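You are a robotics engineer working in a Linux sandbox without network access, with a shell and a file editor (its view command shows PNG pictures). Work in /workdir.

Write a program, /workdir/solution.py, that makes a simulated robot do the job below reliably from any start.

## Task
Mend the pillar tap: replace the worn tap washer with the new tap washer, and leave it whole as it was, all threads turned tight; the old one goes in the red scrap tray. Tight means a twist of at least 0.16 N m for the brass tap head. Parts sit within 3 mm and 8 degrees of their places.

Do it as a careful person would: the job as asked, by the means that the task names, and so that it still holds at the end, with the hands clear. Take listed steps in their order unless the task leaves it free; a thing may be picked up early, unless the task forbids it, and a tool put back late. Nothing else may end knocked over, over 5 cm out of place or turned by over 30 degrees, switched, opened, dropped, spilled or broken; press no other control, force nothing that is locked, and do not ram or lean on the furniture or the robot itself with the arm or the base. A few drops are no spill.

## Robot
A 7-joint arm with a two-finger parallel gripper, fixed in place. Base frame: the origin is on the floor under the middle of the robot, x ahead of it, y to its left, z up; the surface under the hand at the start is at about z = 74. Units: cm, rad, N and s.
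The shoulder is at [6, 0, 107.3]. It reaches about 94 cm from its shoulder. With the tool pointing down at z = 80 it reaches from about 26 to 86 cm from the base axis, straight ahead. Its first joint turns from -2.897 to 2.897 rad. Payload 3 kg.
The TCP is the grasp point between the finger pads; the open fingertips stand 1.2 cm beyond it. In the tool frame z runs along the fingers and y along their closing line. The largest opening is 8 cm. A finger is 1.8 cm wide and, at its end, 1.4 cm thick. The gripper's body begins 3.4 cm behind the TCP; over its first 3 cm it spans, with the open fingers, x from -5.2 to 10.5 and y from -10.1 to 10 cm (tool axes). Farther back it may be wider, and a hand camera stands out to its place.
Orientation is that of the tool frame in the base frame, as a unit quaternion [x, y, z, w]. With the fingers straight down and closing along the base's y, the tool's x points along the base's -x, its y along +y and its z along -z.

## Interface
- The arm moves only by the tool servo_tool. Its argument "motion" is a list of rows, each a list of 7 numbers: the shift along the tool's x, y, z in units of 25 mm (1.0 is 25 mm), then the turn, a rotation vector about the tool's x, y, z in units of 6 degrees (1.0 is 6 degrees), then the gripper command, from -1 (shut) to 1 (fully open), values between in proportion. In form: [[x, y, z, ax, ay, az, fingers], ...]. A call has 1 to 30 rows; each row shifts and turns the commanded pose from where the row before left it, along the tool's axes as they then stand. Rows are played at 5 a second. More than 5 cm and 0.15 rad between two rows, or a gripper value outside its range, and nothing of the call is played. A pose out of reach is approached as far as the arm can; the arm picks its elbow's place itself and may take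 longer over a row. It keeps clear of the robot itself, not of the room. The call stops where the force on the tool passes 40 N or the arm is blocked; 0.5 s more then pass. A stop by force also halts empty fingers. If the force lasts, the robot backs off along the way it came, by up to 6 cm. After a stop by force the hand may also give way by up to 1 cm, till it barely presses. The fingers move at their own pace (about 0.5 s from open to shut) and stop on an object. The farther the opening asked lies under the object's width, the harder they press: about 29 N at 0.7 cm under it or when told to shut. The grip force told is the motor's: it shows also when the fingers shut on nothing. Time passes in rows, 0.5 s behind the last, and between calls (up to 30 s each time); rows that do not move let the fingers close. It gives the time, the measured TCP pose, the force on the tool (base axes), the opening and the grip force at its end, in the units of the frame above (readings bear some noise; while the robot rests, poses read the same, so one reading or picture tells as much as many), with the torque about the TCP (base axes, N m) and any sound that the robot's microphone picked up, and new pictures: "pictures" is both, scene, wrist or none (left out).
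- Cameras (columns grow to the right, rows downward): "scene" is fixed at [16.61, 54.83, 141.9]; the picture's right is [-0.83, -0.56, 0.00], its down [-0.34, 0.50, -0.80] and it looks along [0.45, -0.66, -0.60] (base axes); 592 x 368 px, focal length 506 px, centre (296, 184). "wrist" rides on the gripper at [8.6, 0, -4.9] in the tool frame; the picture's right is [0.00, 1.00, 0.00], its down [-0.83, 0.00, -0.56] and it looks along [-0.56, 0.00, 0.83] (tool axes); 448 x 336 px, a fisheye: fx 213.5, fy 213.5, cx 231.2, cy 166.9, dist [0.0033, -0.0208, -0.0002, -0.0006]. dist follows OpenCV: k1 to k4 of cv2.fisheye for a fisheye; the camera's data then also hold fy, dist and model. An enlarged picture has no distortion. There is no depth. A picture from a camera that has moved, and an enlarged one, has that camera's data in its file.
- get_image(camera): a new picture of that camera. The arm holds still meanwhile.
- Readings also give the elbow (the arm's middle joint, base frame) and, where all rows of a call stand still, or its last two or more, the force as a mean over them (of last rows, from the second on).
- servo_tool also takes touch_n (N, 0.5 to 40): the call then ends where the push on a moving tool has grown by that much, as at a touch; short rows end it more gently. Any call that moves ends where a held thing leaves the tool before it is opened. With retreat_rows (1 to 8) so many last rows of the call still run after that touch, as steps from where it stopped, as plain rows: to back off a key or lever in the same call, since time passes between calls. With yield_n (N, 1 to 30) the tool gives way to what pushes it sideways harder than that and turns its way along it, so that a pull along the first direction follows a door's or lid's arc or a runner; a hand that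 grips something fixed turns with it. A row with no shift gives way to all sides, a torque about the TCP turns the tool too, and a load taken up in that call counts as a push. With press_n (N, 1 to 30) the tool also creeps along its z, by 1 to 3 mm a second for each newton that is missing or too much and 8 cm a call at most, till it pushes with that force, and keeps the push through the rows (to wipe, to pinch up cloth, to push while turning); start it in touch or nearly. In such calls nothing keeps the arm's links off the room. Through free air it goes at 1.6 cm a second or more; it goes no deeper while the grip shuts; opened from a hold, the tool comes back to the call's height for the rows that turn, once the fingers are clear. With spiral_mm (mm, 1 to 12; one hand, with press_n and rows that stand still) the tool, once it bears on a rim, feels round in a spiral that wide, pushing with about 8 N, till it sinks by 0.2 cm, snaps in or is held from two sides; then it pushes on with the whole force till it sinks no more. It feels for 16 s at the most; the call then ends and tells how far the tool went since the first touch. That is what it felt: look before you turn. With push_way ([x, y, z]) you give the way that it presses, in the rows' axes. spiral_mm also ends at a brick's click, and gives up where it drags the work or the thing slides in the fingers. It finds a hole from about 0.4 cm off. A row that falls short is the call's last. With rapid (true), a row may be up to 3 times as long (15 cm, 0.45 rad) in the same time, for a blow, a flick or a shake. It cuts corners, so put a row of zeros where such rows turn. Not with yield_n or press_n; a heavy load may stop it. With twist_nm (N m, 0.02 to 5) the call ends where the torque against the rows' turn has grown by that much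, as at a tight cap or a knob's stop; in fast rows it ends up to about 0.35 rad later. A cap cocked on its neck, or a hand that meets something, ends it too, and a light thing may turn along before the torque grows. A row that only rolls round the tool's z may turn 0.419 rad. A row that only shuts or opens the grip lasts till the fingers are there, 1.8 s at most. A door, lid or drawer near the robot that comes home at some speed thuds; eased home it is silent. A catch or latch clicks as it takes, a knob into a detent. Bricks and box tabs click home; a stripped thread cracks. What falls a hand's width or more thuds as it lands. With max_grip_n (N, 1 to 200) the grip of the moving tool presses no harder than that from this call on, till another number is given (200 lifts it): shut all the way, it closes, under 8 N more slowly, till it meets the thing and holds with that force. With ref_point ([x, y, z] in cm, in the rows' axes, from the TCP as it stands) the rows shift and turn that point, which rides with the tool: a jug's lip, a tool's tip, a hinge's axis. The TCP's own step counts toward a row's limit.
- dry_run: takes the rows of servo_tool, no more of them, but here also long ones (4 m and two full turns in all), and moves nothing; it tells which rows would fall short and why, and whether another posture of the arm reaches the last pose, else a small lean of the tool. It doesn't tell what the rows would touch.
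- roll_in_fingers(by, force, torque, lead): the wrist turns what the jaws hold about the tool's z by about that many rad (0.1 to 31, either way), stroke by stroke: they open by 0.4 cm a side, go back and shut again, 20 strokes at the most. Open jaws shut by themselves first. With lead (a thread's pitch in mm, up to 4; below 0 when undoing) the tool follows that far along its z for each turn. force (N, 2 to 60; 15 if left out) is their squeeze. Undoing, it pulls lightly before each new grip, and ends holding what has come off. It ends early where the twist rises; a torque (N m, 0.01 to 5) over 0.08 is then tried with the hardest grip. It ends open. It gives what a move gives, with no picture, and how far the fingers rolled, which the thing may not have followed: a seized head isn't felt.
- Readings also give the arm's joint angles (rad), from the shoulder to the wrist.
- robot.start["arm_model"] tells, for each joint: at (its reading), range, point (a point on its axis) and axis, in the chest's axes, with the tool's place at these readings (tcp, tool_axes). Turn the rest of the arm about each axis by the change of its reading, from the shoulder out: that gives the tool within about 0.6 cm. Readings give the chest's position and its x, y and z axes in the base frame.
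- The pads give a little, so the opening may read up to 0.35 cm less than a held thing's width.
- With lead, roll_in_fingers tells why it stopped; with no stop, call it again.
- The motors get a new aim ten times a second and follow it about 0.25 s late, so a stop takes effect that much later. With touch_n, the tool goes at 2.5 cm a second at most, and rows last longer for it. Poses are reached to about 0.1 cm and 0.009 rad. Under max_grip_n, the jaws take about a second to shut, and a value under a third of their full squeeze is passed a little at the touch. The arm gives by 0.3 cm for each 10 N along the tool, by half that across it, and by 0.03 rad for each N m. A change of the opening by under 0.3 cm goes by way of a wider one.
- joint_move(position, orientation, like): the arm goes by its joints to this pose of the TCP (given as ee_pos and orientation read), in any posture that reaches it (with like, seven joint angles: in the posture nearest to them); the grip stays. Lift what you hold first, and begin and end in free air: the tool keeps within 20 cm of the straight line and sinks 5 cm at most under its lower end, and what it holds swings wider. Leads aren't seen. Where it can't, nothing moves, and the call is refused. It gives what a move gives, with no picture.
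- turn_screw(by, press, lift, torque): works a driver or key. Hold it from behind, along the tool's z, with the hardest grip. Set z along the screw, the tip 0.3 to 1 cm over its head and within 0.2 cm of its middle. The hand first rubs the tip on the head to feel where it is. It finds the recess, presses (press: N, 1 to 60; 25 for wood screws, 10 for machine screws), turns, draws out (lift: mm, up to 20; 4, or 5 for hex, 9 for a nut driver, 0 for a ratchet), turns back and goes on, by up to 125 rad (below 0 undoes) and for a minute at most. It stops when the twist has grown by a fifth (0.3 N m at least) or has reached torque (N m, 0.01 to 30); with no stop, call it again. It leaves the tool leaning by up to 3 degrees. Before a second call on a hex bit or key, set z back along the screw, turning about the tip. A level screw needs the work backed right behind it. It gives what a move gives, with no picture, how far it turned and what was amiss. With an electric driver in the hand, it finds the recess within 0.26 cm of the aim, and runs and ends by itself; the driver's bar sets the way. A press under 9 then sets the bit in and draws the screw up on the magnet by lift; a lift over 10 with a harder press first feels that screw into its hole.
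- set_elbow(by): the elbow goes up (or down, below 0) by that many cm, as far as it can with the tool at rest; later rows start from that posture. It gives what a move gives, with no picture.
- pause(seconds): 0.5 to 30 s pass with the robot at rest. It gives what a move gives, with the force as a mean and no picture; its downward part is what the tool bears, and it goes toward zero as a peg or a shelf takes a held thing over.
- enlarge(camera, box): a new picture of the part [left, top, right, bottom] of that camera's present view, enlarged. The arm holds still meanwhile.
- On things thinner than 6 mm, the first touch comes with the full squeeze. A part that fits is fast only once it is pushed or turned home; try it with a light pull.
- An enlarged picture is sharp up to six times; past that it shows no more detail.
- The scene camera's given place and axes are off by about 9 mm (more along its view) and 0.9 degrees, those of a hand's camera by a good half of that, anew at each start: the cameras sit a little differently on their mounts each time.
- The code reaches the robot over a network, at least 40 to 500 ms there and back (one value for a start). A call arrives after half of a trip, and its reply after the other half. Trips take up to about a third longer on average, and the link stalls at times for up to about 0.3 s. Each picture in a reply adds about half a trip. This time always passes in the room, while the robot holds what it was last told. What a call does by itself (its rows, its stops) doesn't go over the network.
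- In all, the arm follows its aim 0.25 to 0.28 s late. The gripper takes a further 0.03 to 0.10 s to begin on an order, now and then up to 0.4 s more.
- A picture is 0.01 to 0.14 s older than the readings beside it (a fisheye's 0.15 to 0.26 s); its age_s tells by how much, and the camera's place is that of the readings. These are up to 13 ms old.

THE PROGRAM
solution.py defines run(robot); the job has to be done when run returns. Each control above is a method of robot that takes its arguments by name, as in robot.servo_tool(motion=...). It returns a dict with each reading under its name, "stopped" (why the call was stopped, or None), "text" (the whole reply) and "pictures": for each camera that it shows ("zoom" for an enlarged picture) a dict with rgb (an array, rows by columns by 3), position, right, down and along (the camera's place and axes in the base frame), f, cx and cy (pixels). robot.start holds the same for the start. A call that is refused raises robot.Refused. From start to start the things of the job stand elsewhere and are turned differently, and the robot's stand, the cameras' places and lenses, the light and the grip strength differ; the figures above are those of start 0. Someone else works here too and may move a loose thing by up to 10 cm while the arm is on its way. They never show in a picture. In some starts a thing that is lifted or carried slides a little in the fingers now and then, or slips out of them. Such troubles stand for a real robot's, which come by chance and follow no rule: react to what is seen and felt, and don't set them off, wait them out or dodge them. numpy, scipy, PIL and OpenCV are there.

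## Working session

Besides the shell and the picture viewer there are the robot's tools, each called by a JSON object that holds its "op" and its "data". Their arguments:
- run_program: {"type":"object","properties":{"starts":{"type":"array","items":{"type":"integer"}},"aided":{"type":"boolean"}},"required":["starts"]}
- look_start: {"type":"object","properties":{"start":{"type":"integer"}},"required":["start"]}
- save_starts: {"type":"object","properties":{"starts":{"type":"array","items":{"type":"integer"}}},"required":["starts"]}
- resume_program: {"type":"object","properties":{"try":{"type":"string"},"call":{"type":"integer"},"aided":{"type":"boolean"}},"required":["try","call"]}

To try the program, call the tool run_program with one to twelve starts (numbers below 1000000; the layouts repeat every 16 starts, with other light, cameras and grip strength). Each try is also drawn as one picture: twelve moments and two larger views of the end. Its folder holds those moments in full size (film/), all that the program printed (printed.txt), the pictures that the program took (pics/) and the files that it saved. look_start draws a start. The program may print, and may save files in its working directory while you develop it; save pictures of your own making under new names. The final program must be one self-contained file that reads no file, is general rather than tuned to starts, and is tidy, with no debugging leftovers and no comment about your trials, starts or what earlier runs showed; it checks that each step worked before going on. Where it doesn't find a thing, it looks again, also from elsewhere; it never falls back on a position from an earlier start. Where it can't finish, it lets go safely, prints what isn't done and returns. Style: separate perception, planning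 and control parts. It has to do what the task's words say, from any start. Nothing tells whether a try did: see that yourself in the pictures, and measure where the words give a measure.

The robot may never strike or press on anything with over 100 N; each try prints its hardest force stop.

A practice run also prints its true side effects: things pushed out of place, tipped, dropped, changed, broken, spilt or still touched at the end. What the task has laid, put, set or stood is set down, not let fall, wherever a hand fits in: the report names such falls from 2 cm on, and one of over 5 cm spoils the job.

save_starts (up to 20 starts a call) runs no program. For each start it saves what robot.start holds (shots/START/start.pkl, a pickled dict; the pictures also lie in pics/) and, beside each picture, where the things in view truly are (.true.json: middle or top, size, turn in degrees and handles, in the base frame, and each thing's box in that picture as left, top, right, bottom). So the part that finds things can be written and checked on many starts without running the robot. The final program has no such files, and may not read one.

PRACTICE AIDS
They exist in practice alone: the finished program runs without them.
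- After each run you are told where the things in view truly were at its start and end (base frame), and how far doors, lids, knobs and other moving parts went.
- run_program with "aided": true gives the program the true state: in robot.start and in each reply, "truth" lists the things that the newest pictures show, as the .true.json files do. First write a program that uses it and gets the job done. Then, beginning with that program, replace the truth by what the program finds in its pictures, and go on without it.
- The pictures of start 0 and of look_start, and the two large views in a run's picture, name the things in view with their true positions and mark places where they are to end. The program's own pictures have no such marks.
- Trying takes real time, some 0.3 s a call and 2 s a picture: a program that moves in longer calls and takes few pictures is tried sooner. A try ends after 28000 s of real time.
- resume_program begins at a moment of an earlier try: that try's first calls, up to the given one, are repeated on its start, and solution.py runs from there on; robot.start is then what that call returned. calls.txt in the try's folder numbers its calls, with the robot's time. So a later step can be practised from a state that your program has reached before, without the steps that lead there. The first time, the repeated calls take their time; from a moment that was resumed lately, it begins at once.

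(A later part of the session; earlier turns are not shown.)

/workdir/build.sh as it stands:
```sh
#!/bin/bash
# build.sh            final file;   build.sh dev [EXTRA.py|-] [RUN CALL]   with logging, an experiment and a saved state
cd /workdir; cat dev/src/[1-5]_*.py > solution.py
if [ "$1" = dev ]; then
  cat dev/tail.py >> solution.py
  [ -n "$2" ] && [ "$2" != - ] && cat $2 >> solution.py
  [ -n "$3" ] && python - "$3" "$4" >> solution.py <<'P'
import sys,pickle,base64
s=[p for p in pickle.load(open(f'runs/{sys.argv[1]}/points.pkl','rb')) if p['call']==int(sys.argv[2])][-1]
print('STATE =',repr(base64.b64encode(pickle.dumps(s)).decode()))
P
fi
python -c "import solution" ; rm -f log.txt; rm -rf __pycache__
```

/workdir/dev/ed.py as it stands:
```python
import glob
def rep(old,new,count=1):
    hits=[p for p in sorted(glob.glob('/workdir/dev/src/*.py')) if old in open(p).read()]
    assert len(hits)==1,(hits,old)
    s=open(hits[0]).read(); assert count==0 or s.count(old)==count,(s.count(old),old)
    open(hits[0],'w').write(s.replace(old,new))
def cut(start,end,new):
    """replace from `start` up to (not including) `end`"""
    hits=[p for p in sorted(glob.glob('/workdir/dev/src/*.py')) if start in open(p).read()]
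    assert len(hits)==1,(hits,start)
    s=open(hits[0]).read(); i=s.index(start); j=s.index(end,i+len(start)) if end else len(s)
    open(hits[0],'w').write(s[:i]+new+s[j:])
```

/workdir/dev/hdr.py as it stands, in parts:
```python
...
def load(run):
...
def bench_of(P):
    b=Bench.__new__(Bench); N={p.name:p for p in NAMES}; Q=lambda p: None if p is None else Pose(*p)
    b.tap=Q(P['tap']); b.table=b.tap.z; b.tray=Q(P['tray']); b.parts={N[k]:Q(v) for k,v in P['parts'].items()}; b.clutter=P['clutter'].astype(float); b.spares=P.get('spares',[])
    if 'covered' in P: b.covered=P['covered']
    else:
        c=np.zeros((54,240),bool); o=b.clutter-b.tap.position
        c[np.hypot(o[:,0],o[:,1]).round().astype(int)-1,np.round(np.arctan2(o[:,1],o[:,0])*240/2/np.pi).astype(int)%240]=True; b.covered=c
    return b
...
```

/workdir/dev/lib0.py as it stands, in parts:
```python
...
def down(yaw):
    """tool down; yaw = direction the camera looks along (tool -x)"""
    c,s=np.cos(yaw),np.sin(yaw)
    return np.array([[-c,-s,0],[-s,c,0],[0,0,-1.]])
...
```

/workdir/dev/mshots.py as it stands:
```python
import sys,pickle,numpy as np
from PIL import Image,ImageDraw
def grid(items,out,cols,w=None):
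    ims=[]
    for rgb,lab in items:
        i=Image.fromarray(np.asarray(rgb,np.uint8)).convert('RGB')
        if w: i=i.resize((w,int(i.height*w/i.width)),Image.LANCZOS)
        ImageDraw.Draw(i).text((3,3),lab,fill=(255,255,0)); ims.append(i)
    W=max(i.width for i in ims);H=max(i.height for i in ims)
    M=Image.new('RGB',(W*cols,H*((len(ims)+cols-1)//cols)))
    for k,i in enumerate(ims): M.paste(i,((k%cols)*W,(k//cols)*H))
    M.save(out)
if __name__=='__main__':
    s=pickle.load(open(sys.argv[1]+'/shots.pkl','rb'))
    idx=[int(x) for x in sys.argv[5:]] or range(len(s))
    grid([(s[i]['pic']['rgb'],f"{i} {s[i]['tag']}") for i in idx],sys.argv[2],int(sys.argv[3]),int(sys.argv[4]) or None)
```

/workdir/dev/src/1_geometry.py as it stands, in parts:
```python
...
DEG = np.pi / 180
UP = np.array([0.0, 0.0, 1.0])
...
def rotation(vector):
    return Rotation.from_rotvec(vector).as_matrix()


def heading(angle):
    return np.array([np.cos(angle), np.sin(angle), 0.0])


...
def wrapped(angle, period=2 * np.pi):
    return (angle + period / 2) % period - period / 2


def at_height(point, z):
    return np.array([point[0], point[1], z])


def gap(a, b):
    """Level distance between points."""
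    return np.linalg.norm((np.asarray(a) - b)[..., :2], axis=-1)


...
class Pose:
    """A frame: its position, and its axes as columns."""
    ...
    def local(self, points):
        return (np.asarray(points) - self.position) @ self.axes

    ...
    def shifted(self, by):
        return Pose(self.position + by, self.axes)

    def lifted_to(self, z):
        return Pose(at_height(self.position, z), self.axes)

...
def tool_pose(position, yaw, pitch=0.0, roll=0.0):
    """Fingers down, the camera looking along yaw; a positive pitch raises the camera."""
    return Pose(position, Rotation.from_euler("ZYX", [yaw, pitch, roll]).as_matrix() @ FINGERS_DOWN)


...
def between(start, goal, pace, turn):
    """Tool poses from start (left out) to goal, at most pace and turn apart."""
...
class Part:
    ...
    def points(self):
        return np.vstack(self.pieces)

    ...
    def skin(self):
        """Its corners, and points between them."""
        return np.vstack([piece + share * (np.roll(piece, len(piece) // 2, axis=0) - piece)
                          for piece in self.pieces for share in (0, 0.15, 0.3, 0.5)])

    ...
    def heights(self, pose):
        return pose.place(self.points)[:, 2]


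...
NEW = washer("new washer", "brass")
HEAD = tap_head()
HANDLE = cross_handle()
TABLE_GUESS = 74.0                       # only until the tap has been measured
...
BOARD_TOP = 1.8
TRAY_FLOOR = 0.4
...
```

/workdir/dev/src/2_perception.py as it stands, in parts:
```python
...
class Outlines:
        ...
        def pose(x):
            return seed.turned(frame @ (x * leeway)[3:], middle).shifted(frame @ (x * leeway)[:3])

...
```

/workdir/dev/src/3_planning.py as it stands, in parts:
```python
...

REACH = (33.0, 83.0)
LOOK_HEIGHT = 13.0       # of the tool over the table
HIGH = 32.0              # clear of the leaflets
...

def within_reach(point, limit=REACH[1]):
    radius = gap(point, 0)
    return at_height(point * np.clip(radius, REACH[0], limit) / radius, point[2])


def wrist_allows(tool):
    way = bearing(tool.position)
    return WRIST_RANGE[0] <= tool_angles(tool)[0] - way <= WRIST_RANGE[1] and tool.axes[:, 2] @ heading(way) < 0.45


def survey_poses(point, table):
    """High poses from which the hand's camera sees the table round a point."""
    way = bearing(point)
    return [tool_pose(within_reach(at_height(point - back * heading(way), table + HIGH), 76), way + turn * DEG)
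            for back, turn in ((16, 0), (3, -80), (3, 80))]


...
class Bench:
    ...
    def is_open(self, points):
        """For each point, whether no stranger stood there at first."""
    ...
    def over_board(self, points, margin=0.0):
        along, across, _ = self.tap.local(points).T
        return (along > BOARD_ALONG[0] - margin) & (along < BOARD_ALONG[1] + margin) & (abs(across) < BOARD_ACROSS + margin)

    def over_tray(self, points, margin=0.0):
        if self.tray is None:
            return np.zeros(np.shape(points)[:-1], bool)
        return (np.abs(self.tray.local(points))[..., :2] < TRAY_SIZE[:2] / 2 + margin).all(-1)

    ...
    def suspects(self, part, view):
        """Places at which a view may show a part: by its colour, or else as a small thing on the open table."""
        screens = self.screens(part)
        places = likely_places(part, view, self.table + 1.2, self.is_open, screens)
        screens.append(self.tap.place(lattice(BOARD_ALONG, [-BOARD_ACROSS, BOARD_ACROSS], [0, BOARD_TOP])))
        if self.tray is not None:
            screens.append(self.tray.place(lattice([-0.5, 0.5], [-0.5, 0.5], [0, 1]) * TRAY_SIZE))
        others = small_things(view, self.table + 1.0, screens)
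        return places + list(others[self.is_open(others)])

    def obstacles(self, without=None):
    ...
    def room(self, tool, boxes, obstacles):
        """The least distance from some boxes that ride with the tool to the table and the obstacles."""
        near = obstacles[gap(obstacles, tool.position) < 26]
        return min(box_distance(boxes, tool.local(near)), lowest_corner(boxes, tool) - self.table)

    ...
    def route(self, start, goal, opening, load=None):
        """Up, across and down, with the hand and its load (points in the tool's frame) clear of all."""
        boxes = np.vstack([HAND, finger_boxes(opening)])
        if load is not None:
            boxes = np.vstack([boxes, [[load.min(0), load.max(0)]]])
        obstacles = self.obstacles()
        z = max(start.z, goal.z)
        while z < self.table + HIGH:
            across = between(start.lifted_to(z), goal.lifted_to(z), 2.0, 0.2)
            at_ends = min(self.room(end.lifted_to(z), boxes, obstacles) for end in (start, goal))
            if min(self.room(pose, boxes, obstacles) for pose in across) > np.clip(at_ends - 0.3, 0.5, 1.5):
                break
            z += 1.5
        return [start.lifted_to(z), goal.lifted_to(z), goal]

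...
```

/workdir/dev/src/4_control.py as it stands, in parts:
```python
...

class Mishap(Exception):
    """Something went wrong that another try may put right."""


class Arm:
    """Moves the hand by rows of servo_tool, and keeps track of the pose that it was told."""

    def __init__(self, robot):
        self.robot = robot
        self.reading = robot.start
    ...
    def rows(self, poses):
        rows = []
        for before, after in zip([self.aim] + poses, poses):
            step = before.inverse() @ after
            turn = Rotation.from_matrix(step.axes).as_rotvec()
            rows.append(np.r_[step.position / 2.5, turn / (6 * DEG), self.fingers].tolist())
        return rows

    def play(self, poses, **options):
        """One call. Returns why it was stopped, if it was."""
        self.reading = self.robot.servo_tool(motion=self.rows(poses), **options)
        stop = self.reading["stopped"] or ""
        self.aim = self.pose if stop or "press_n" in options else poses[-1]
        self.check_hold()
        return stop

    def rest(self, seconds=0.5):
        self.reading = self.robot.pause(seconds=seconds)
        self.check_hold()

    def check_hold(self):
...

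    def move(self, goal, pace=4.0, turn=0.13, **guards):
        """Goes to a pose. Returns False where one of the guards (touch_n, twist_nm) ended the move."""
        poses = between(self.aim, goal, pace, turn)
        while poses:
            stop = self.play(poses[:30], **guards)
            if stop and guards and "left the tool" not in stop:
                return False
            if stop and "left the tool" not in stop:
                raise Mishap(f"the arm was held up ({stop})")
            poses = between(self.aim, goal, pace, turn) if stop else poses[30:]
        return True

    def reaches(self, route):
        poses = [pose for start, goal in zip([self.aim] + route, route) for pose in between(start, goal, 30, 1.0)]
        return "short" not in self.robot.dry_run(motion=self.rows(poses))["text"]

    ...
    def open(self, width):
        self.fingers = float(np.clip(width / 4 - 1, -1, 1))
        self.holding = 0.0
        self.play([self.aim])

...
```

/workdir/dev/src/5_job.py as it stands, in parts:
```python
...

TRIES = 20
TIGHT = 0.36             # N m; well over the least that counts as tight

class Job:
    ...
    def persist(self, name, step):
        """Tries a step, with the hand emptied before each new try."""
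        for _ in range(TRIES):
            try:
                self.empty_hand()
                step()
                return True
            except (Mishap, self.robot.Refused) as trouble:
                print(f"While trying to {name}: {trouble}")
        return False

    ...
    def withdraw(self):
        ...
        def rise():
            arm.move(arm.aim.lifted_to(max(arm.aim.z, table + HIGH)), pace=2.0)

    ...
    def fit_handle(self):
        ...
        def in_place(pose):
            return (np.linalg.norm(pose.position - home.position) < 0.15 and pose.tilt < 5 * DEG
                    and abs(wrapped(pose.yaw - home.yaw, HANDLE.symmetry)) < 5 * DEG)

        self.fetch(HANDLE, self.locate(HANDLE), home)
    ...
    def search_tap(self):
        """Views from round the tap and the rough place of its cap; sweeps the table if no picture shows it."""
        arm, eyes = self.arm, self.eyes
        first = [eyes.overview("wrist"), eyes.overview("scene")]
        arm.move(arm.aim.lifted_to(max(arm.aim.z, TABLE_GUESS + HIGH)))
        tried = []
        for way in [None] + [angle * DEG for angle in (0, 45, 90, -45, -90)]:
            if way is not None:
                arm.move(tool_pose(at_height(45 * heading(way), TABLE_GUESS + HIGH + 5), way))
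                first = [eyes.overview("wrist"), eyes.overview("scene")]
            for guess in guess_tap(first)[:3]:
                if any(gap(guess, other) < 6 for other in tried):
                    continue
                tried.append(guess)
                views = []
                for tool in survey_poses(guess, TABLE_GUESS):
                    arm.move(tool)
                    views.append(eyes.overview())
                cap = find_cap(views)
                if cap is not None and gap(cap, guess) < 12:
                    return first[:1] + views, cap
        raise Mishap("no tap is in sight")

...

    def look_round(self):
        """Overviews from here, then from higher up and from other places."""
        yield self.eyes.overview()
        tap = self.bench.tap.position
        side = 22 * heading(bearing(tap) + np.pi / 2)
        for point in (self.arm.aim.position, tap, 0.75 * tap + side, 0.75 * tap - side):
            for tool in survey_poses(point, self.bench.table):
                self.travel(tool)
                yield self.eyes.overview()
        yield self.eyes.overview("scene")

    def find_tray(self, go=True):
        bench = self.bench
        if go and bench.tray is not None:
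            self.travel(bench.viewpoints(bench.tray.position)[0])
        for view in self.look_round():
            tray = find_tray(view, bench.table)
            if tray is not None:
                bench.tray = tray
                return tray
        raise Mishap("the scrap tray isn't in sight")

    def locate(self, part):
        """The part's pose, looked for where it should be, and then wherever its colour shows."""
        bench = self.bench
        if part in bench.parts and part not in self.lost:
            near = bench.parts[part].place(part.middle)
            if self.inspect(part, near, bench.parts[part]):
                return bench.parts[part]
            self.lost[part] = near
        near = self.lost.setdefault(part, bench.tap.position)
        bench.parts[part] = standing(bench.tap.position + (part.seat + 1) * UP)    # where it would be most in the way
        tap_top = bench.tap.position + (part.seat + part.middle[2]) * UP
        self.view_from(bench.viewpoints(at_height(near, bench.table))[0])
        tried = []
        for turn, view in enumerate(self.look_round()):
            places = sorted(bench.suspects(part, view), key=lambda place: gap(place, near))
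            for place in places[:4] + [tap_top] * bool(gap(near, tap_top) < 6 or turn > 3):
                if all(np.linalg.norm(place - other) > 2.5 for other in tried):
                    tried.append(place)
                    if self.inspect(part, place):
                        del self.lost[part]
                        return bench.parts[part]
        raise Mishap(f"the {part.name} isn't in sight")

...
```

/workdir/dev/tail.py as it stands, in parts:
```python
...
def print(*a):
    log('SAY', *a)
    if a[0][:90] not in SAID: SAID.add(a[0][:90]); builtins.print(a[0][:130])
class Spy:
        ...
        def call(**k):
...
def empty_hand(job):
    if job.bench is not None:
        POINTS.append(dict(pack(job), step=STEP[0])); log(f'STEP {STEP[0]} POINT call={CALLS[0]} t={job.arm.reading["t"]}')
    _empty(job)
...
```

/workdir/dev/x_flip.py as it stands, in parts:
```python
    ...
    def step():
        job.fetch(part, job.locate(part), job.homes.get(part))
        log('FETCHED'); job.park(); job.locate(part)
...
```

```bash
cd /workdir && grep -v '^  [0-9]' runs/029_start2/log.txt | cut -c1-330
```

```text
limit 75.85020507052906
74 74.09222968705963 None | t: 7.3 | ee_pos: [75.47, -25.76, 111.95] | orientation: [0.0, 1.0, 0.001, -0.001] | force: [-0.6, -0.5, -0.2] | wrist_torque: [0.05, -0.03, -0.01] | width: 7.99 | finger_force: 0.1 | joint angles: [0.031, 0.806, -0.764, 0.906, 0.524, 1.588, -0.545] | elbow: [33.22, -4.89, 124.88] | joints allow a turn
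   back at [0.05 0.08 0.09] [0. 0. 0.]
75.5 75.43568452662174 None | t: 10.2 | ee_pos: [76.71, -26.28, 112.03] | orientation: [0.0, 1.0, -0.001, 0.0] | force: [0.6, 0.8, -0.1] | wrist_torque: [0.01, 0.0, 0.01] | width: 7.99 | finger_force: 0.1 | joint angles: [-0.059, 0.904, -0.742, 0.703, 0.562, 1.667, -0.515] | elbow: [34.02, -7.42, 122.28] | joints allow a turn ab
   back at [-0.03 -0.12 -0.03] [ 0.   -0.11  0.  ]
76.0 76.06219165919426 None | t: 13.6 | ee_pos: [77.33, -26.41, 111.85] | orientation: [-0.001, 1.0, -0.001, -0.002] | force: [0.4, -0.6, -0.4] | wrist_torque: [0.05, 0.02, -0.03] | width: 7.99 | finger_force: 0.0 | joint angles: [-0.171, 1.004, -0.67, 0.469, 0.559, 1.752, -0.463] | elbow: [34.78, -10.13, 118.89] | joints allow 
   back at [ 0.07 -0.02 -0.08] [0.11 0.23 0.  ]
76.3 76.17892753248762 None | t: 17.7 | ee_pos: [77.41, -26.53, 111.95] | orientation: [0.002, 1.0, 0.002, 0.002] | force: [-0.2, -0.3, 0.0] | wrist_torque: [0.03, 0.03, -0.01] | width: 7.99 | finger_force: 0.1 | joint angles: [-0.216, 0.97, -0.478, 0.487, 0.4, 1.724, -0.433] | elbow: [34.68, -10.32, 118.88] | joints allow a tur
   back at [-0.02  0.16  0.06] [-0.23 -0.34  0.12]
76.8 76.01742234514401 None | t: 21.3 | ee_pos: [77.26, -26.47, 112.01] | orientation: [-0.003, 1.0, -0.002, -0.001] | force: [0.4, 0.2, 0.5] | wrist_torque: [0.0, 0.01, -0.03] | width: 7.99 | finger_force: 0.3 | joint angles: [-0.234, 0.995, -0.457, 0.433, 0.382, 1.752, -0.429] | elbow: [35.11, -10.46, 118.19] | out of reach, a
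   back at [-0.63  0.24 -0.01] [ 0.34  0.12 -0.23]
77.5 76.04531609507583 None | t: 25.0 | ee_pos: [77.26, -26.55, 112.09] | orientation: [0.002, 1.0, 0.001, 0.0] | force: [0.4, -0.3, -1.1] | wrist_torque: [0.01, -0.01, 0.0] | width: 7.99 | finger_force: 0.0 | joint angles: [-0.257, 0.962, -0.342, 0.475, 0.284, 1.728, -0.408] | elbow: [34.78, -10.54, 119.17] | out of reach, appr
   back at [-1.56  0.62 -0.07] [-0.23  0.12  0.23]
79 76.06323684934792 None | t: 29.1 | ee_pos: [77.32, -26.44, 112.14] | orientation: [-0.001, 1.0, -0.002, 0.0] | force: [-0.2, 0.1, 0.0] | wrist_torque: [0.0, -0.01, 0.0] | width: 7.99 | finger_force: 0.1 | joint angles: [-0.251, 0.977, -0.374, 0.449, 0.309, 1.74, -0.414] | elbow: [34.66, -10.48, 118.58] | out of reach, approac
   back at [-2.96  0.98  0.09] [ 0.11  0.11 -0.23]
82 76.11440402446833 None | t: 33.6 | ee_pos: [77.33, -26.56, 112.12] | orientation: [-0.001, 1.0, 0.001, 0.001] | force: [-0.4, 0.6, 0.5] | wrist_torque: [-0.01, 0.01, 0.0] | width: 7.99 | finger_force: 0.1 | joint angles: [-0.283, 0.96, -0.253, 0.469, 0.211, 1.724, -0.4] | elbow: [34.57, -10.6, 118.71] | out of reach, approach
   back at [-5.65  2.07  0.02] [ 0.11 -0.11  0.11]
```

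```bash
cd /workdir && grep -o "out of reach.*" runs/029_start2/log.txt | head -1 | cut -c1-200; python - <<'E'
import sys; sys.path.insert(0,'dev')
from ed import *
cut('''    def play(self, poses, **options):''','''    def rest(self''','''    def play(self, poses, **options):
        """One call. Returns why it was stopped, if it was."""
        self.reading = self.robot.servo_tool(motion=self.rows(poses), **options)
        stop = self.reading["stopped"] or ""
        elsewhere = stop or "press_n" in options or "out of reach" in self.reading["text"]
        self.aim = self.pose if elsewhere else poses[-1]
        self.check_hold()
        return stop

''')
cut('''    def move(self, goal, pace=4.0''','''    def reaches(''','''    def move(self, goal, pace=4.0, turn=0.13, **guards):
        """Goes to a pose. Returns False where one of the guards (touch_n, twist_nm) ended the move."""
        for _ in range(8):
            poses = between(self.aim, goal, pace, turn)
            stop = self.play(poses[:30], **guards)
            if not stop and len(poses) <= 30:
                return True
            if stop and "left the tool" not in stop:
                if guards:
                    return False
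                break
        raise Mishap(f"the arm was held up ({stop or 'out of reach'})")

''')
rep('''REACH = (33.0, 83.0)
''','''REACH = (33.0, 83.0)     # from the base's axis, at the table
SHOULDER = np.array([6.0, 0.0, 107.3])
ARM_LENGTH, WRIST_OFFSET, HAND_LENGTH = 71.7, 8.8, 20.7
''')
cut('def within_reach(','def wrist_allows','''def within_reach(point, spare=0.5):
    """The nearest place on the same level that the tool gets to with the fingers down."""
    point = at_height(point * max(1, REACH[0] / gap(point, 0)), point[2])
    rise = point[2] + HAND_LENGTH - SHOULDER[2]
    limit = WRIST_OFFSET + np.sqrt(ARM_LENGTH ** 2 - rise ** 2) - spare
    return at_height(SHOULDER + (point - SHOULDER) * min(1, limit / gap(point, SHOULDER)), point[2])


''')
rep('''table + HIGH), 76), way + turn * DEG)''','''table + HIGH), 6), way + turn * DEG)''')
E
grep -n "within_reach\|REACH" dev/src/*.py
```

```text
out of reach, approached as far a
dev/src/3_planning.py:5:REACH = (33.0, 83.0)     # from the base's axis, at the table
dev/src/3_planning.py:29:def within_reach(point, spare=0.5):
dev/src/3_planning.py:31:    point = at_height(point * max(1, REACH[0] / gap(point, 0)), point[2])
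dev/src/3_planning.py:45:    return [tool_pose(within_reach(at_height(point - back * heading(way), table + HIGH), 6), way + turn * DEG)
dev/src/3_planning.py:240:            tool = tool_pose(within_reach(at_height(point - 2 * heading(yaw), max(self.table + LOOK_HEIGHT, point[2] + 4.5))), yaw)
dev/src/3_planning.py:253:        spots = spots[(gap(spots, 0) > REACH[0] + 4) & (gap(spots, 0) < REACH[1] - 5)]
```

```bash
cd /workdir && grep -n -m1 -B12 -A6 "slipped" runs/028_start18/log.txt | cut -c1-210; ls runs/028_start18 runs/028_start18/film
```

```text
41-  67 n=1  p=[51.49 50.1  92.63] a=[89.6 -0.  -0.3] F=[0.5, 0.2, 0.3] Tz=-0.03 w=8.02 g=0.1 
42-  68 n=1  p=[51.49 50.1  92.64] a=[89.6 -0.  -0.3] F=[-0.8, 0.2, -0.5] Tz=0.01 w=4.39 g=0.1 
43-  69 n=3  p=[51.47 50.06 91.16] a=[89.6 -0.  -0.3] F=[0.1, -0.4, -0.3] Tz=0.0 w=4.39 g=0.1 
44-  70 n=6 {'touch_n': 5} p=[51.49 50.12 88.9 ] a=[89.6 -0.  -0.3] F=[-0.5, 0.7, -0.3] Tz=0.02 w=4.39 g=0.2 
45-  71 n=1  p=[51.49 50.12 88.93] a=[89.6 -0.  -0.3] F=[-1.0, -0.7, 0.1] Tz=-0.03 w=4.39 g=0.0 
46-  72 n=1  p=[51.6  50.06 88.84] a=[90.2 -0.2  0.2] F=[-0.1, 1.0, -0.8] Tz=-0.01 w=4.39 g=0.1 
47-  73 n=1  p=[51.49 50.14 88.83] a=[90.2 -0.2  0.2] F=[0.0, 0.5, 0.6] Tz=0.0 w=4.39 g=0.1 
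48-  74 n=3 {'max_grip_n': 60} p=[51.47 50.07 88.85] a=[90.2  0.2 -0.1] F=[0.2, -0.2, -0.9] Tz=0.03 w=3.02 g=34.1 
49-  75 n=5  p=[51.42 50.12 90.27] a=[90.2  0.2 -0.1] F=[0.5, 0.8, -1.5] Tz=-0.01 w=3.02 g=33.4  heard: pop
50-  76 n=2  p=[51.4  50.1  91.73] a=[90.2  0.2 -0.1] F=[0.2, -0.3, -0.4] Tz=0.01 w=3.02 g=33.1 
51-  77 dry every row is in reach
52-  78 n=7  p=[39.46 40.1  91.78] a=[60.6  0.2 -0.3] F=[0.1, -0.1, -0.7] Tz=0.0 w=0.01 g=26.5  heard: thud
53:SAY While trying to take the handle off: the part slipped out of the fingers
54-STEP take the handle off POINT call=78 t=97.3
55-  79 n=11  p=[39.45 40.12 91.77] a=[60.5  0.3 -0.2] F=[-0.4, 0.2, 0.0] Tz=-0.01 w=0.01 g=26.0 stopped in row 1: the held thing left the tool; the commanded pose is  heard: thud
56-  80 n=11  p=[37.53 40.55 91.78] a=[-14.8  -0.2   0.1] F=[-0.1, -0.6, -0.2] Tz=0.0 w=0.01 g=26.2 
57-  81 n=2  p=[37.57 40.59 87.03] a=[-14.6  -0.2   0.1] F=[0.7, 0.2, 0.1] Tz=-0.03 w=0.01 g=26.1 
58-  82 n=1  p=[37.55 40.58 87.03] a=[-14.6  -0.2   0.1] F=[0.1, 0.6, -0.1] Tz=0.05 w=8.0 g=0.0 
59-  84 n=6  p=[24.5  22.05 86.97] a=[-21.3  -0.1   0.1] F=[0.1, -0.2, -1.3] Tz=-0.02 w=8.0 g=0.0 
runs/028_start18:
calls.txt
film
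film.png
log.txt
pics
points.pkl
printed.txt
shots.pkl
solution.py

runs/028_start18/film:
00_0s.png
01_43s.png
02_88s.png
03_183s.png
04_285s.png
05_452s.png
06_627s.png
07_761s.png
08_925s.png
09_1237s.png
10_1526s.png
11_1760s.png
```

View /workdir/runs/028_start18/film.png

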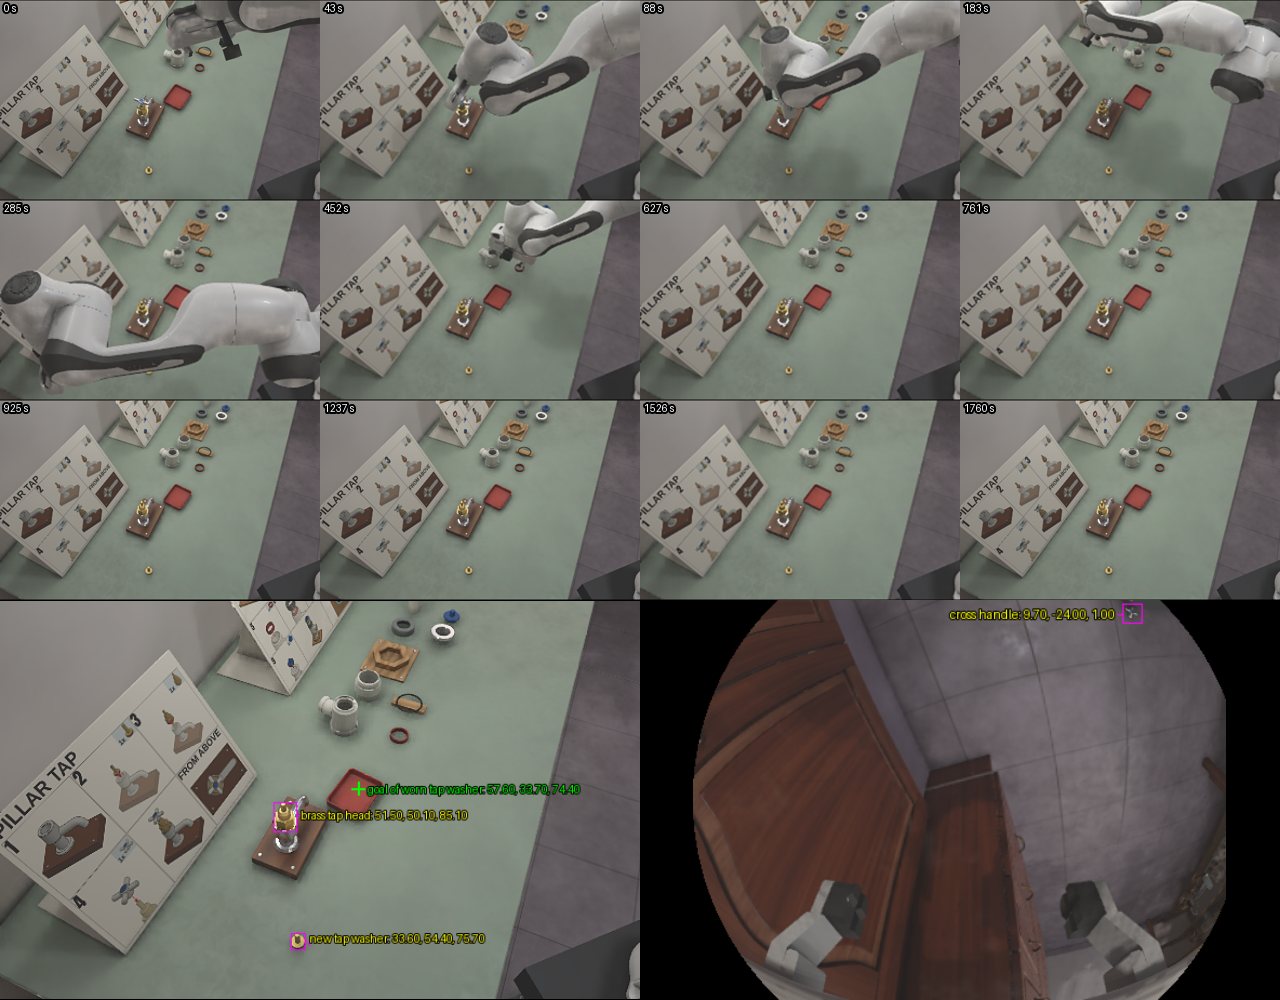

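```bash
cd /workdir && python - <<'E'
import sys; sys.path.insert(0,'dev')
from ed import *
rep('''class Mishap(Exception):
    """Something went wrong that another try may put right."""
''','''class Mishap(Exception):
    """Something went wrong that another try may put right."""
    weight = 1


class Unseen(Mishap):
    """A whole search has found nothing, which is seldom worth repeating."""
    weight = 9
''')
rep('TRIES = 20\n','PATIENCE = 25            # the weight of mishaps after which a step is given up\n')
rep('''        for _ in range(TRIES):
            try:
                self.empty_hand()
                step()
                return True
            except (Mishap, self.robot.Refused) as trouble:
                print(f"While trying to {name}: {trouble}")
''','''        patience = PATIENCE
        while patience > 0:
            try:
                self.empty_hand()
                step()
                return True
            except (Mishap, self.robot.Refused) as trouble:
                print(f"While trying to {name}: {trouble}")
                patience -= getattr(trouble, "weight", Mishap.weight)
''')
rep('raise Mishap("no tap is in sight")','raise Unseen("no tap is in sight")')
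rep('''raise Mishap("the scrap tray isn't in sight")''','''raise Unseen("the scrap tray isn't in sight")''')
rep('''raise Mishap(f"the {part.name} isn't in sight")''','''raise Unseen(f"the {part.name} isn't in sight")''')
rep('''    def look_round(self):
        """Overviews from here, then from higher up and from other places."""''','''    def look_round(self, near):
        """Overviews from here, then from higher up: of a place, and of the table round the tap."""''')
rep('''for point in (self.arm.aim.position, tap, 0.75''','''for point in (near, tap, 0.75''')
rep('''        for view in self.look_round():
            tray =''','''        for view in self.look_round((bench.tray or bench.tap).position):
            tray =''')
rep('enumerate(self.look_round()):','enumerate(self.look_round(near)):')
rep('''        return places + list(others[self.is_open(others)])''','''        places += list(others[self.is_open(others)])
        return [place for place in places if gap(place, within_reach(place)) < 12]''')
rep('''            tool = tool_pose(within_reach(at_height(point - 2 * heading(yaw), max(self.table + LOOK_HEIGHT, point[2] + 4.5))), yaw)
            while tool.z < self.table + HIGH and self.room(tool, boxes, obstacles) < 1.2:
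                tool = tool.shifted(2 * UP)
''','''            z = max(self.table + LOOK_HEIGHT, point[2] + 4.5)
            tool = tool_pose(within_reach(at_height(point - 2 * heading(yaw), z)), yaw)
            while tool.z < self.table + HIGH and self.room(tool, boxes, obstacles) < 1.2:
                tool = raised(tool, tool.z + 2)
''')
rep('''def wrist_allows(tool):''','''def raised(tool, z):
    """The tool at a greater height, drawn in if it would be out of reach there."""
    return Pose(within_reach(at_height(tool.position, z)), tool.axes) if z > tool.z else tool


def wrist_allows(tool):''')
rep('''            across = between(start.lifted_to(z), goal.lifted_to(z), 2.0, 0.2)
            at_ends = min(self.room(end.lifted_to(z), boxes, obstacles) for end in (start, goal))
''','''            across = between(raised(start, z), raised(goal, z), 2.0, 0.2)
            at_ends = min(self.room(raised(end, z), boxes, obstacles) for end in (start, goal))
''')
rep('''        return [start.lifted_to(z), goal.lifted_to(z), goal]''','''        return [raised(start, z), raised(goal, z), goal]''')
rep('''            arm.move(arm.aim.lifted_to(max(arm.aim.z, table + HIGH)), pace=2.0)''','''            arm.move(raised(arm.aim, table + HIGH), pace=2.0)''')
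rep('''        arm.move(arm.aim.lifted_to(max(arm.aim.z, TABLE_GUESS + HIGH)))''','''        arm.move(raised(arm.aim, TABLE_GUESS + HIGH))''')
rep('''            return (np.linalg.norm(pose.position - home.position) < 0.15 and pose.tilt < 5 * DEG
                    and abs(wrapped(pose.yaw - home.yaw, HANDLE.symmetry)) < 5 * DEG)
''','''            return (gap(pose.position, home.position) < 0.25 and abs(pose.z - home.z) < 0.17 and pose.tilt < 5 * DEG
                    and abs(wrapped(pose.yaw - home.yaw, HANDLE.symmetry)) < 7 * DEG)
''')
E
bash build.sh dev; grep -n "handle" runs/028_start16/log.txt | tail -5 | cut -c1-200
```

```text
325:ESTt handle at call 395 None  match=0.00 0.5s
326:ESTs handle at call 395 None  match=0.33 3.1s
329:ESTs handle at call 402 [53.54 26.81 74.  ] err=[ 0.05  0.11 -0.05] tilt=0.8/0 dyaw=0.1 match=0.91 3.3s
347:GRIP handle at call 423 shift=[-0.   -0.   -0.03] swing=[ 0.  0. -0.] new err=[ 0.05  0.02 -0.03] tilt=0.5/0 dyaw=-0.1 old err=[ 0.05  0.02 -0.06] tilt=0.5/0 dyaw=-0.1 match=0.81 0.6s
358:ESTt handle at call 437 [66.8   9.09 87.26] err=[0.04 0.08 0.01] tilt=2.1/0 dyaw=0.6 match=0.92 0.5s
```

```bash
cd /workdir && nproc && cat > dev/mc.py <<'E'
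exec(open('dev/hdr.py').read())
from multiprocessing import Pool
import collections
runs=sorted(glob.glob('runs/028_start*'))
def one(a):
    run,seed=a; rng=np.random.default_rng(seed)
    P=pickle.load(open(run+'/points.pkl','rb')); P=[p for p in P if 'scrap' in p['step']] or P[:1]; b=bench_of(P[0])
    part=[HEAD,HANDLE,NEW][seed%3]; b.parts.pop(part,None)
    obs=b.obstacles(part)
    for _ in range(500):
        place=b.tap.position+heading(rng.uniform(0,7))*rng.uniform(3,16)
        tilt=rng.choice([0,part.fallen[0]],p=[0.3,0.7]); axes=rotation(rng.uniform(0,7)*UP)@rotation([0,tilt,0])@rotation(rng.uniform(0,7)*UP)
        pose=Pose(place-axes@part.middle,axes); onb=b.over_board(place,-0.8); intray=b.over_tray(place,-1)
        g=b.table+(BOARD_TOP if onb else TRAY_FLOOR if intray else 0)
        pose=pose.shifted((g-part.heights(pose).min())*UP); skin=pose.place(part.skin)
        if not onb and (b.over_board(skin)&(skin[:,2]<b.table+BOARD_TOP)).any(): continue
        o=obs[obs[:,2]>g+0.1]
        if np.linalg.norm(skin[::3,None]-o[gap(o,place)<8],axis=2).min(initial=9)<0.5 or gap(place,b.tap.position)<3: continue
        break
    kind=next((n for n in ('grasps','pinches','grabs') if getattr(b,n)(part,pose)),'none')
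    return part.name,int(tilt/DEG),kind,b.tap.local(place)[:2].round(1).tolist(),run[-2:],round(float(gap(b.clutter,place).min()),1)
with Pool(4) as p: R=p.map(one,[(runs[i%len(runs)],i//len(runs)+1000*(i%len(runs))*3) for i in range(600)])
for k,v in sorted(collections.Counter(r[:3] for r in R).items()): print(k,v)
for r in sorted(R):
    if r[2]=='none': print(r)
E
time python dev/mc.py 2>&1 | head -120
```

```text
2
('handle', 0, 'grabs') 1
('handle', 0, 'grasps') 35
('handle', 0, 'none') 10
('handle', 0, 'pinches') 10
('handle', 180, 'grabs') 9
('handle', 180, 'none') 30
('handle', 180, 'pinches') 109
('new washer', 0, 'grabs') 1
('new washer', 0, 'grasps') 29
('new washer', 0, 'none') 22
('new washer', 0, 'pinches') 12
('new washer', 105, 'grabs') 38
('new washer', 105, 'none') 55
('new washer', 105, 'pinches') 35
('tap head', 0, 'grasps') 34
('tap head', 0, 'none') 6
('tap head', 0, 'pinches') 21
('tap head', 103, 'grabs') 48
('tap head', 103, 'none') 36
('tap head', 103, 'pinches') 59
('handle', 0, 'none', [-7.2, 13.3], '17', 0.1)
('handle', 0, 'none', [-1.0, 9.1], '19', 3.9)
('handle', 0, 'none', [0.7, 8.2], '22', 5.8)
('handle', 0, 'none', [3.6, 10.0], '20', 3.5)
('handle', 0, 'none', [4.0, 8.7], '18', 4.8)
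('handle', 0, 'none', [5.2, 10.4], '24', 0.4)
('handle', 0, 'none', [5.3, 14.4], '26', 0.4)
('handle', 0, 'none', [5.8, 0.4], '20', 13.3)
('handle', 0, 'none', [6.0, -1.7], '24', 8.1)
('handle', 0, 'none', [7.8, 3.3], '16', 8.8)
('handle', 180, 'none', [-7.5, 13.3], '23', 0.3)
('handle', 180, 'none', [-5.9, 12.7], '24', 0.1)
('handle', 180, 'none', [-5.8, 13.0], '24', 0.3)
('handle', 180, 'none', [-5.0, 14.0], '23', 0.2)
('handle', 180, 'none', [-4.5, 3.1], '17', 6.5)
('handle', 180, 'none', [-3.5, 14.2], '24', 0.4)
('handle', 180, 'none', [-3.3, 3.6], '27', 6.2)
('handle', 180, 'none', [-1.9, 13.7], '17', 0.3)
('handle', 180, 'none', [-0.4, 10.7], '22', 3.3)
('handle', 180, 'none', [-0.2, 8.2], '22', 5.8)
('handle', 180, 'none', [0.5, 9.4], '19', 4.1)
('handle', 180, 'none', [1.1, 9.3], '19', 4.5)
('handle', 180, 'none', [1.3, 7.5], '22', 6.4)
('handle', 180, 'none', [2.4, 13.7], '27', 0.1)
('handle', 180, 'none', [2.6, 15.6], '26', 0.2)
('handle', 180, 'none', [4.6, 1.0], '19', 13.3)
('handle', 180, 'none', [4.8, -1.1], '25', 15.7)
('handle', 180, 'none', [5.0, 0.8], '24', 5.8)
('handle', 180, 'none', [5.0, 14.9], '27', 0.3)
('handle', 180, 'none', [5.0, 15.1], '17', 0.2)
('handle', 180, 'none', [5.5, 2.6], '26', 7.7)
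('handle', 180, 'none', [5.6, 1.3], '23', 8.5)
('handle', 180, 'none', [6.1, -1.1], '23', 10.9)
('handle', 180, 'none', [6.6, 10.5], '18', 2.8)
('handle', 180, 'none', [7.1, 2.5], '27', 6.2)
('handle', 180, 'none', [7.4, 10.1], '22', 4.4)
('handle', 180, 'none', [7.5, 8.0], '22', 6.4)
('handle', 180, 'none', [8.1, -0.8], '16', 12.8)
('handle', 180, 'none', [8.1, 1.1], '27', 7.5)
('handle', 180, 'none', [8.7, 12.6], '24', 0.3)
('new washer', 0, 'none', [-7.3, 0.2], '24', 7.2)
('new washer', 0, 'none', [-7.2, 1.0], '23', 8.1)
('new washer', 0, 'none', [-5.4, 11.8], '16', 0.1)
('new washer', 0, 'none', [-2.9, 6.6], '23', 2.7)
('new washer', 0, 'none', [-2.4, 5.9], '23', 3.6)
('new washer', 0, 'none', [-0.1, 8.6], '26', 2.4)
('new washer', 0, 'none', [0.7, 12.7], '24', 0.3)
('new washer', 0, 'none', [0.9, 7.8], '17', 2.2)
('new washer', 0, 'none', [1.5, -3.4], '24', 10.2)
('new washer', 0, 'none', [1.5, 3.3], '19', 10.1)
('new washer', 0, 'none', [1.9, 2.5], '26', 8.1)
('new washer', 0, 'none', [2.7, 12.1], '25', 2.6)
('new washer', 0, 'none', [4.3, -0.3], '17', 10.5)
('new washer', 0, 'none', [4.5, -2.7], '17', 13.0)
('new washer', 0, 'none', [4.9, -0.6], '27', 9.7)
('new washer', 0, 'none', [5.0, 2.2], '16', 9.1)
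('new washer', 0, 'none', [6.4, 0.2], '25', 14.4)
('new washer', 0, 'none', [7.4, 0.3], '18', 12.9)
('new washer', 0, 'none', [8.8, 7.7], '23', 2.2)
('new washer', 0, 'none', [9.1, 12.0], '27', 0.1)
('new washer', 0, 'none', [11.7, -1.1], '18', 14.0)
('new washer', 0, 'none', [12.0, 4.4], '17', 6.3)
('new washer', 105, 'none', [-11.1, 5.0], '24', 2.8)
('new washer', 105, 'none', [-9.6, 12.1], '17', 0.5)
('new washer', 105, 'none', [-7.8, 1.7], '23', 7.4)
('new washer', 105, 'none', [-6.4, 13.0], '23', 0.5)
('new washer', 105, 'none', [-5.6, 13.8], '23', 0.2)
('new washer', 105, 'none', [-4.2, 13.2], '16', 0.2)
('new washer', 105, 'none', [-3.5, 7.6], '16', 2.1)
('new washer', 105, 'none', [-3.0, 10.7], '19', 1.9)
('new washer', 105, 'none', [-2.0, 9.2], '20', 3.5)
('new washer', 105, 'none', [-1.8, 6.1], '23', 3.7)
('new washer', 105, 'none', [-0.8, 3.4], '22', 10.4)
('new washer', 105, 'none', [-0.7, 8.1], '26', 2.9)
('new washer', 105, 'none', [0.6, 14.5], '24', 0.5)
('new washer', 105, 'none', [0.8, 3.3], '23', 6.6)
('new washer', 105, 'none', [1.0, 10.5], '19', 3.4)
('new washer', 105, 'none', [1.2, 7.0], '27', 2.9)
('new washer', 105, 'none', [1.2, 8.6], '22', 5.3)
('new washer', 105, 'none', [1.9, 2.9], '18', 10.8)
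('new washer', 105, 'none', [1.9, 11.6], '24', 0.2)
('new washer', 105, 'none', [2.1, 12.8], '24', 0.0)
('new washer', 105, 'none', [2.4, -2.3], '19', 15.7)
('new washer', 105, 'none', [2.5, 13.3], '24', 0.5)
('new washer', 105, 'none', [2.9, -1.5], '27', 10.8)
('new washer', 105, 'none', [3.1, -2.8], '18', 16.4)
('new washer', 105, 'none', [3.2, 7.0], '16', 4.1)
('new washer', 105, 'none', [3.5, 3.0], '27', 6.3)
('new washer', 105, 'none', [3.6, 1.2], '17', 9.0)
('new washer', 105, 'none', [3.7, 2.7], '23', 6.8)
('new washer', 105, 'none', [3.8, 5.8], '19', 8.5)
('new washer', 105, 'none', [3.9, 0.9], '20', 12.5)
('new washer', 105, 'none', [4.0, 7.9], '17', 2.4)
('new washer', 105, 'none', [4.3, -1.1], '26', 11.6)
('new washer', 105, 'none', [4.6, -3.3], '17', 13.6)
('new washer', 105, 'none', [4.6, 1.5], '20', 12.0)
('new washer', 105, 'none', [4.8, 0.9], '27', 8.2)
('new washer', 105, 'none', [5.3, 6.0], '20', 7.6)
('new washer', 105, 'none', [5.4, 1.5], '20', 12.1)
('new washer', 105, 'none', [5.5, -3.2], '24', 9.7)
real	7m29.099s
user	14m41.857s
sys	0m2.990s
```

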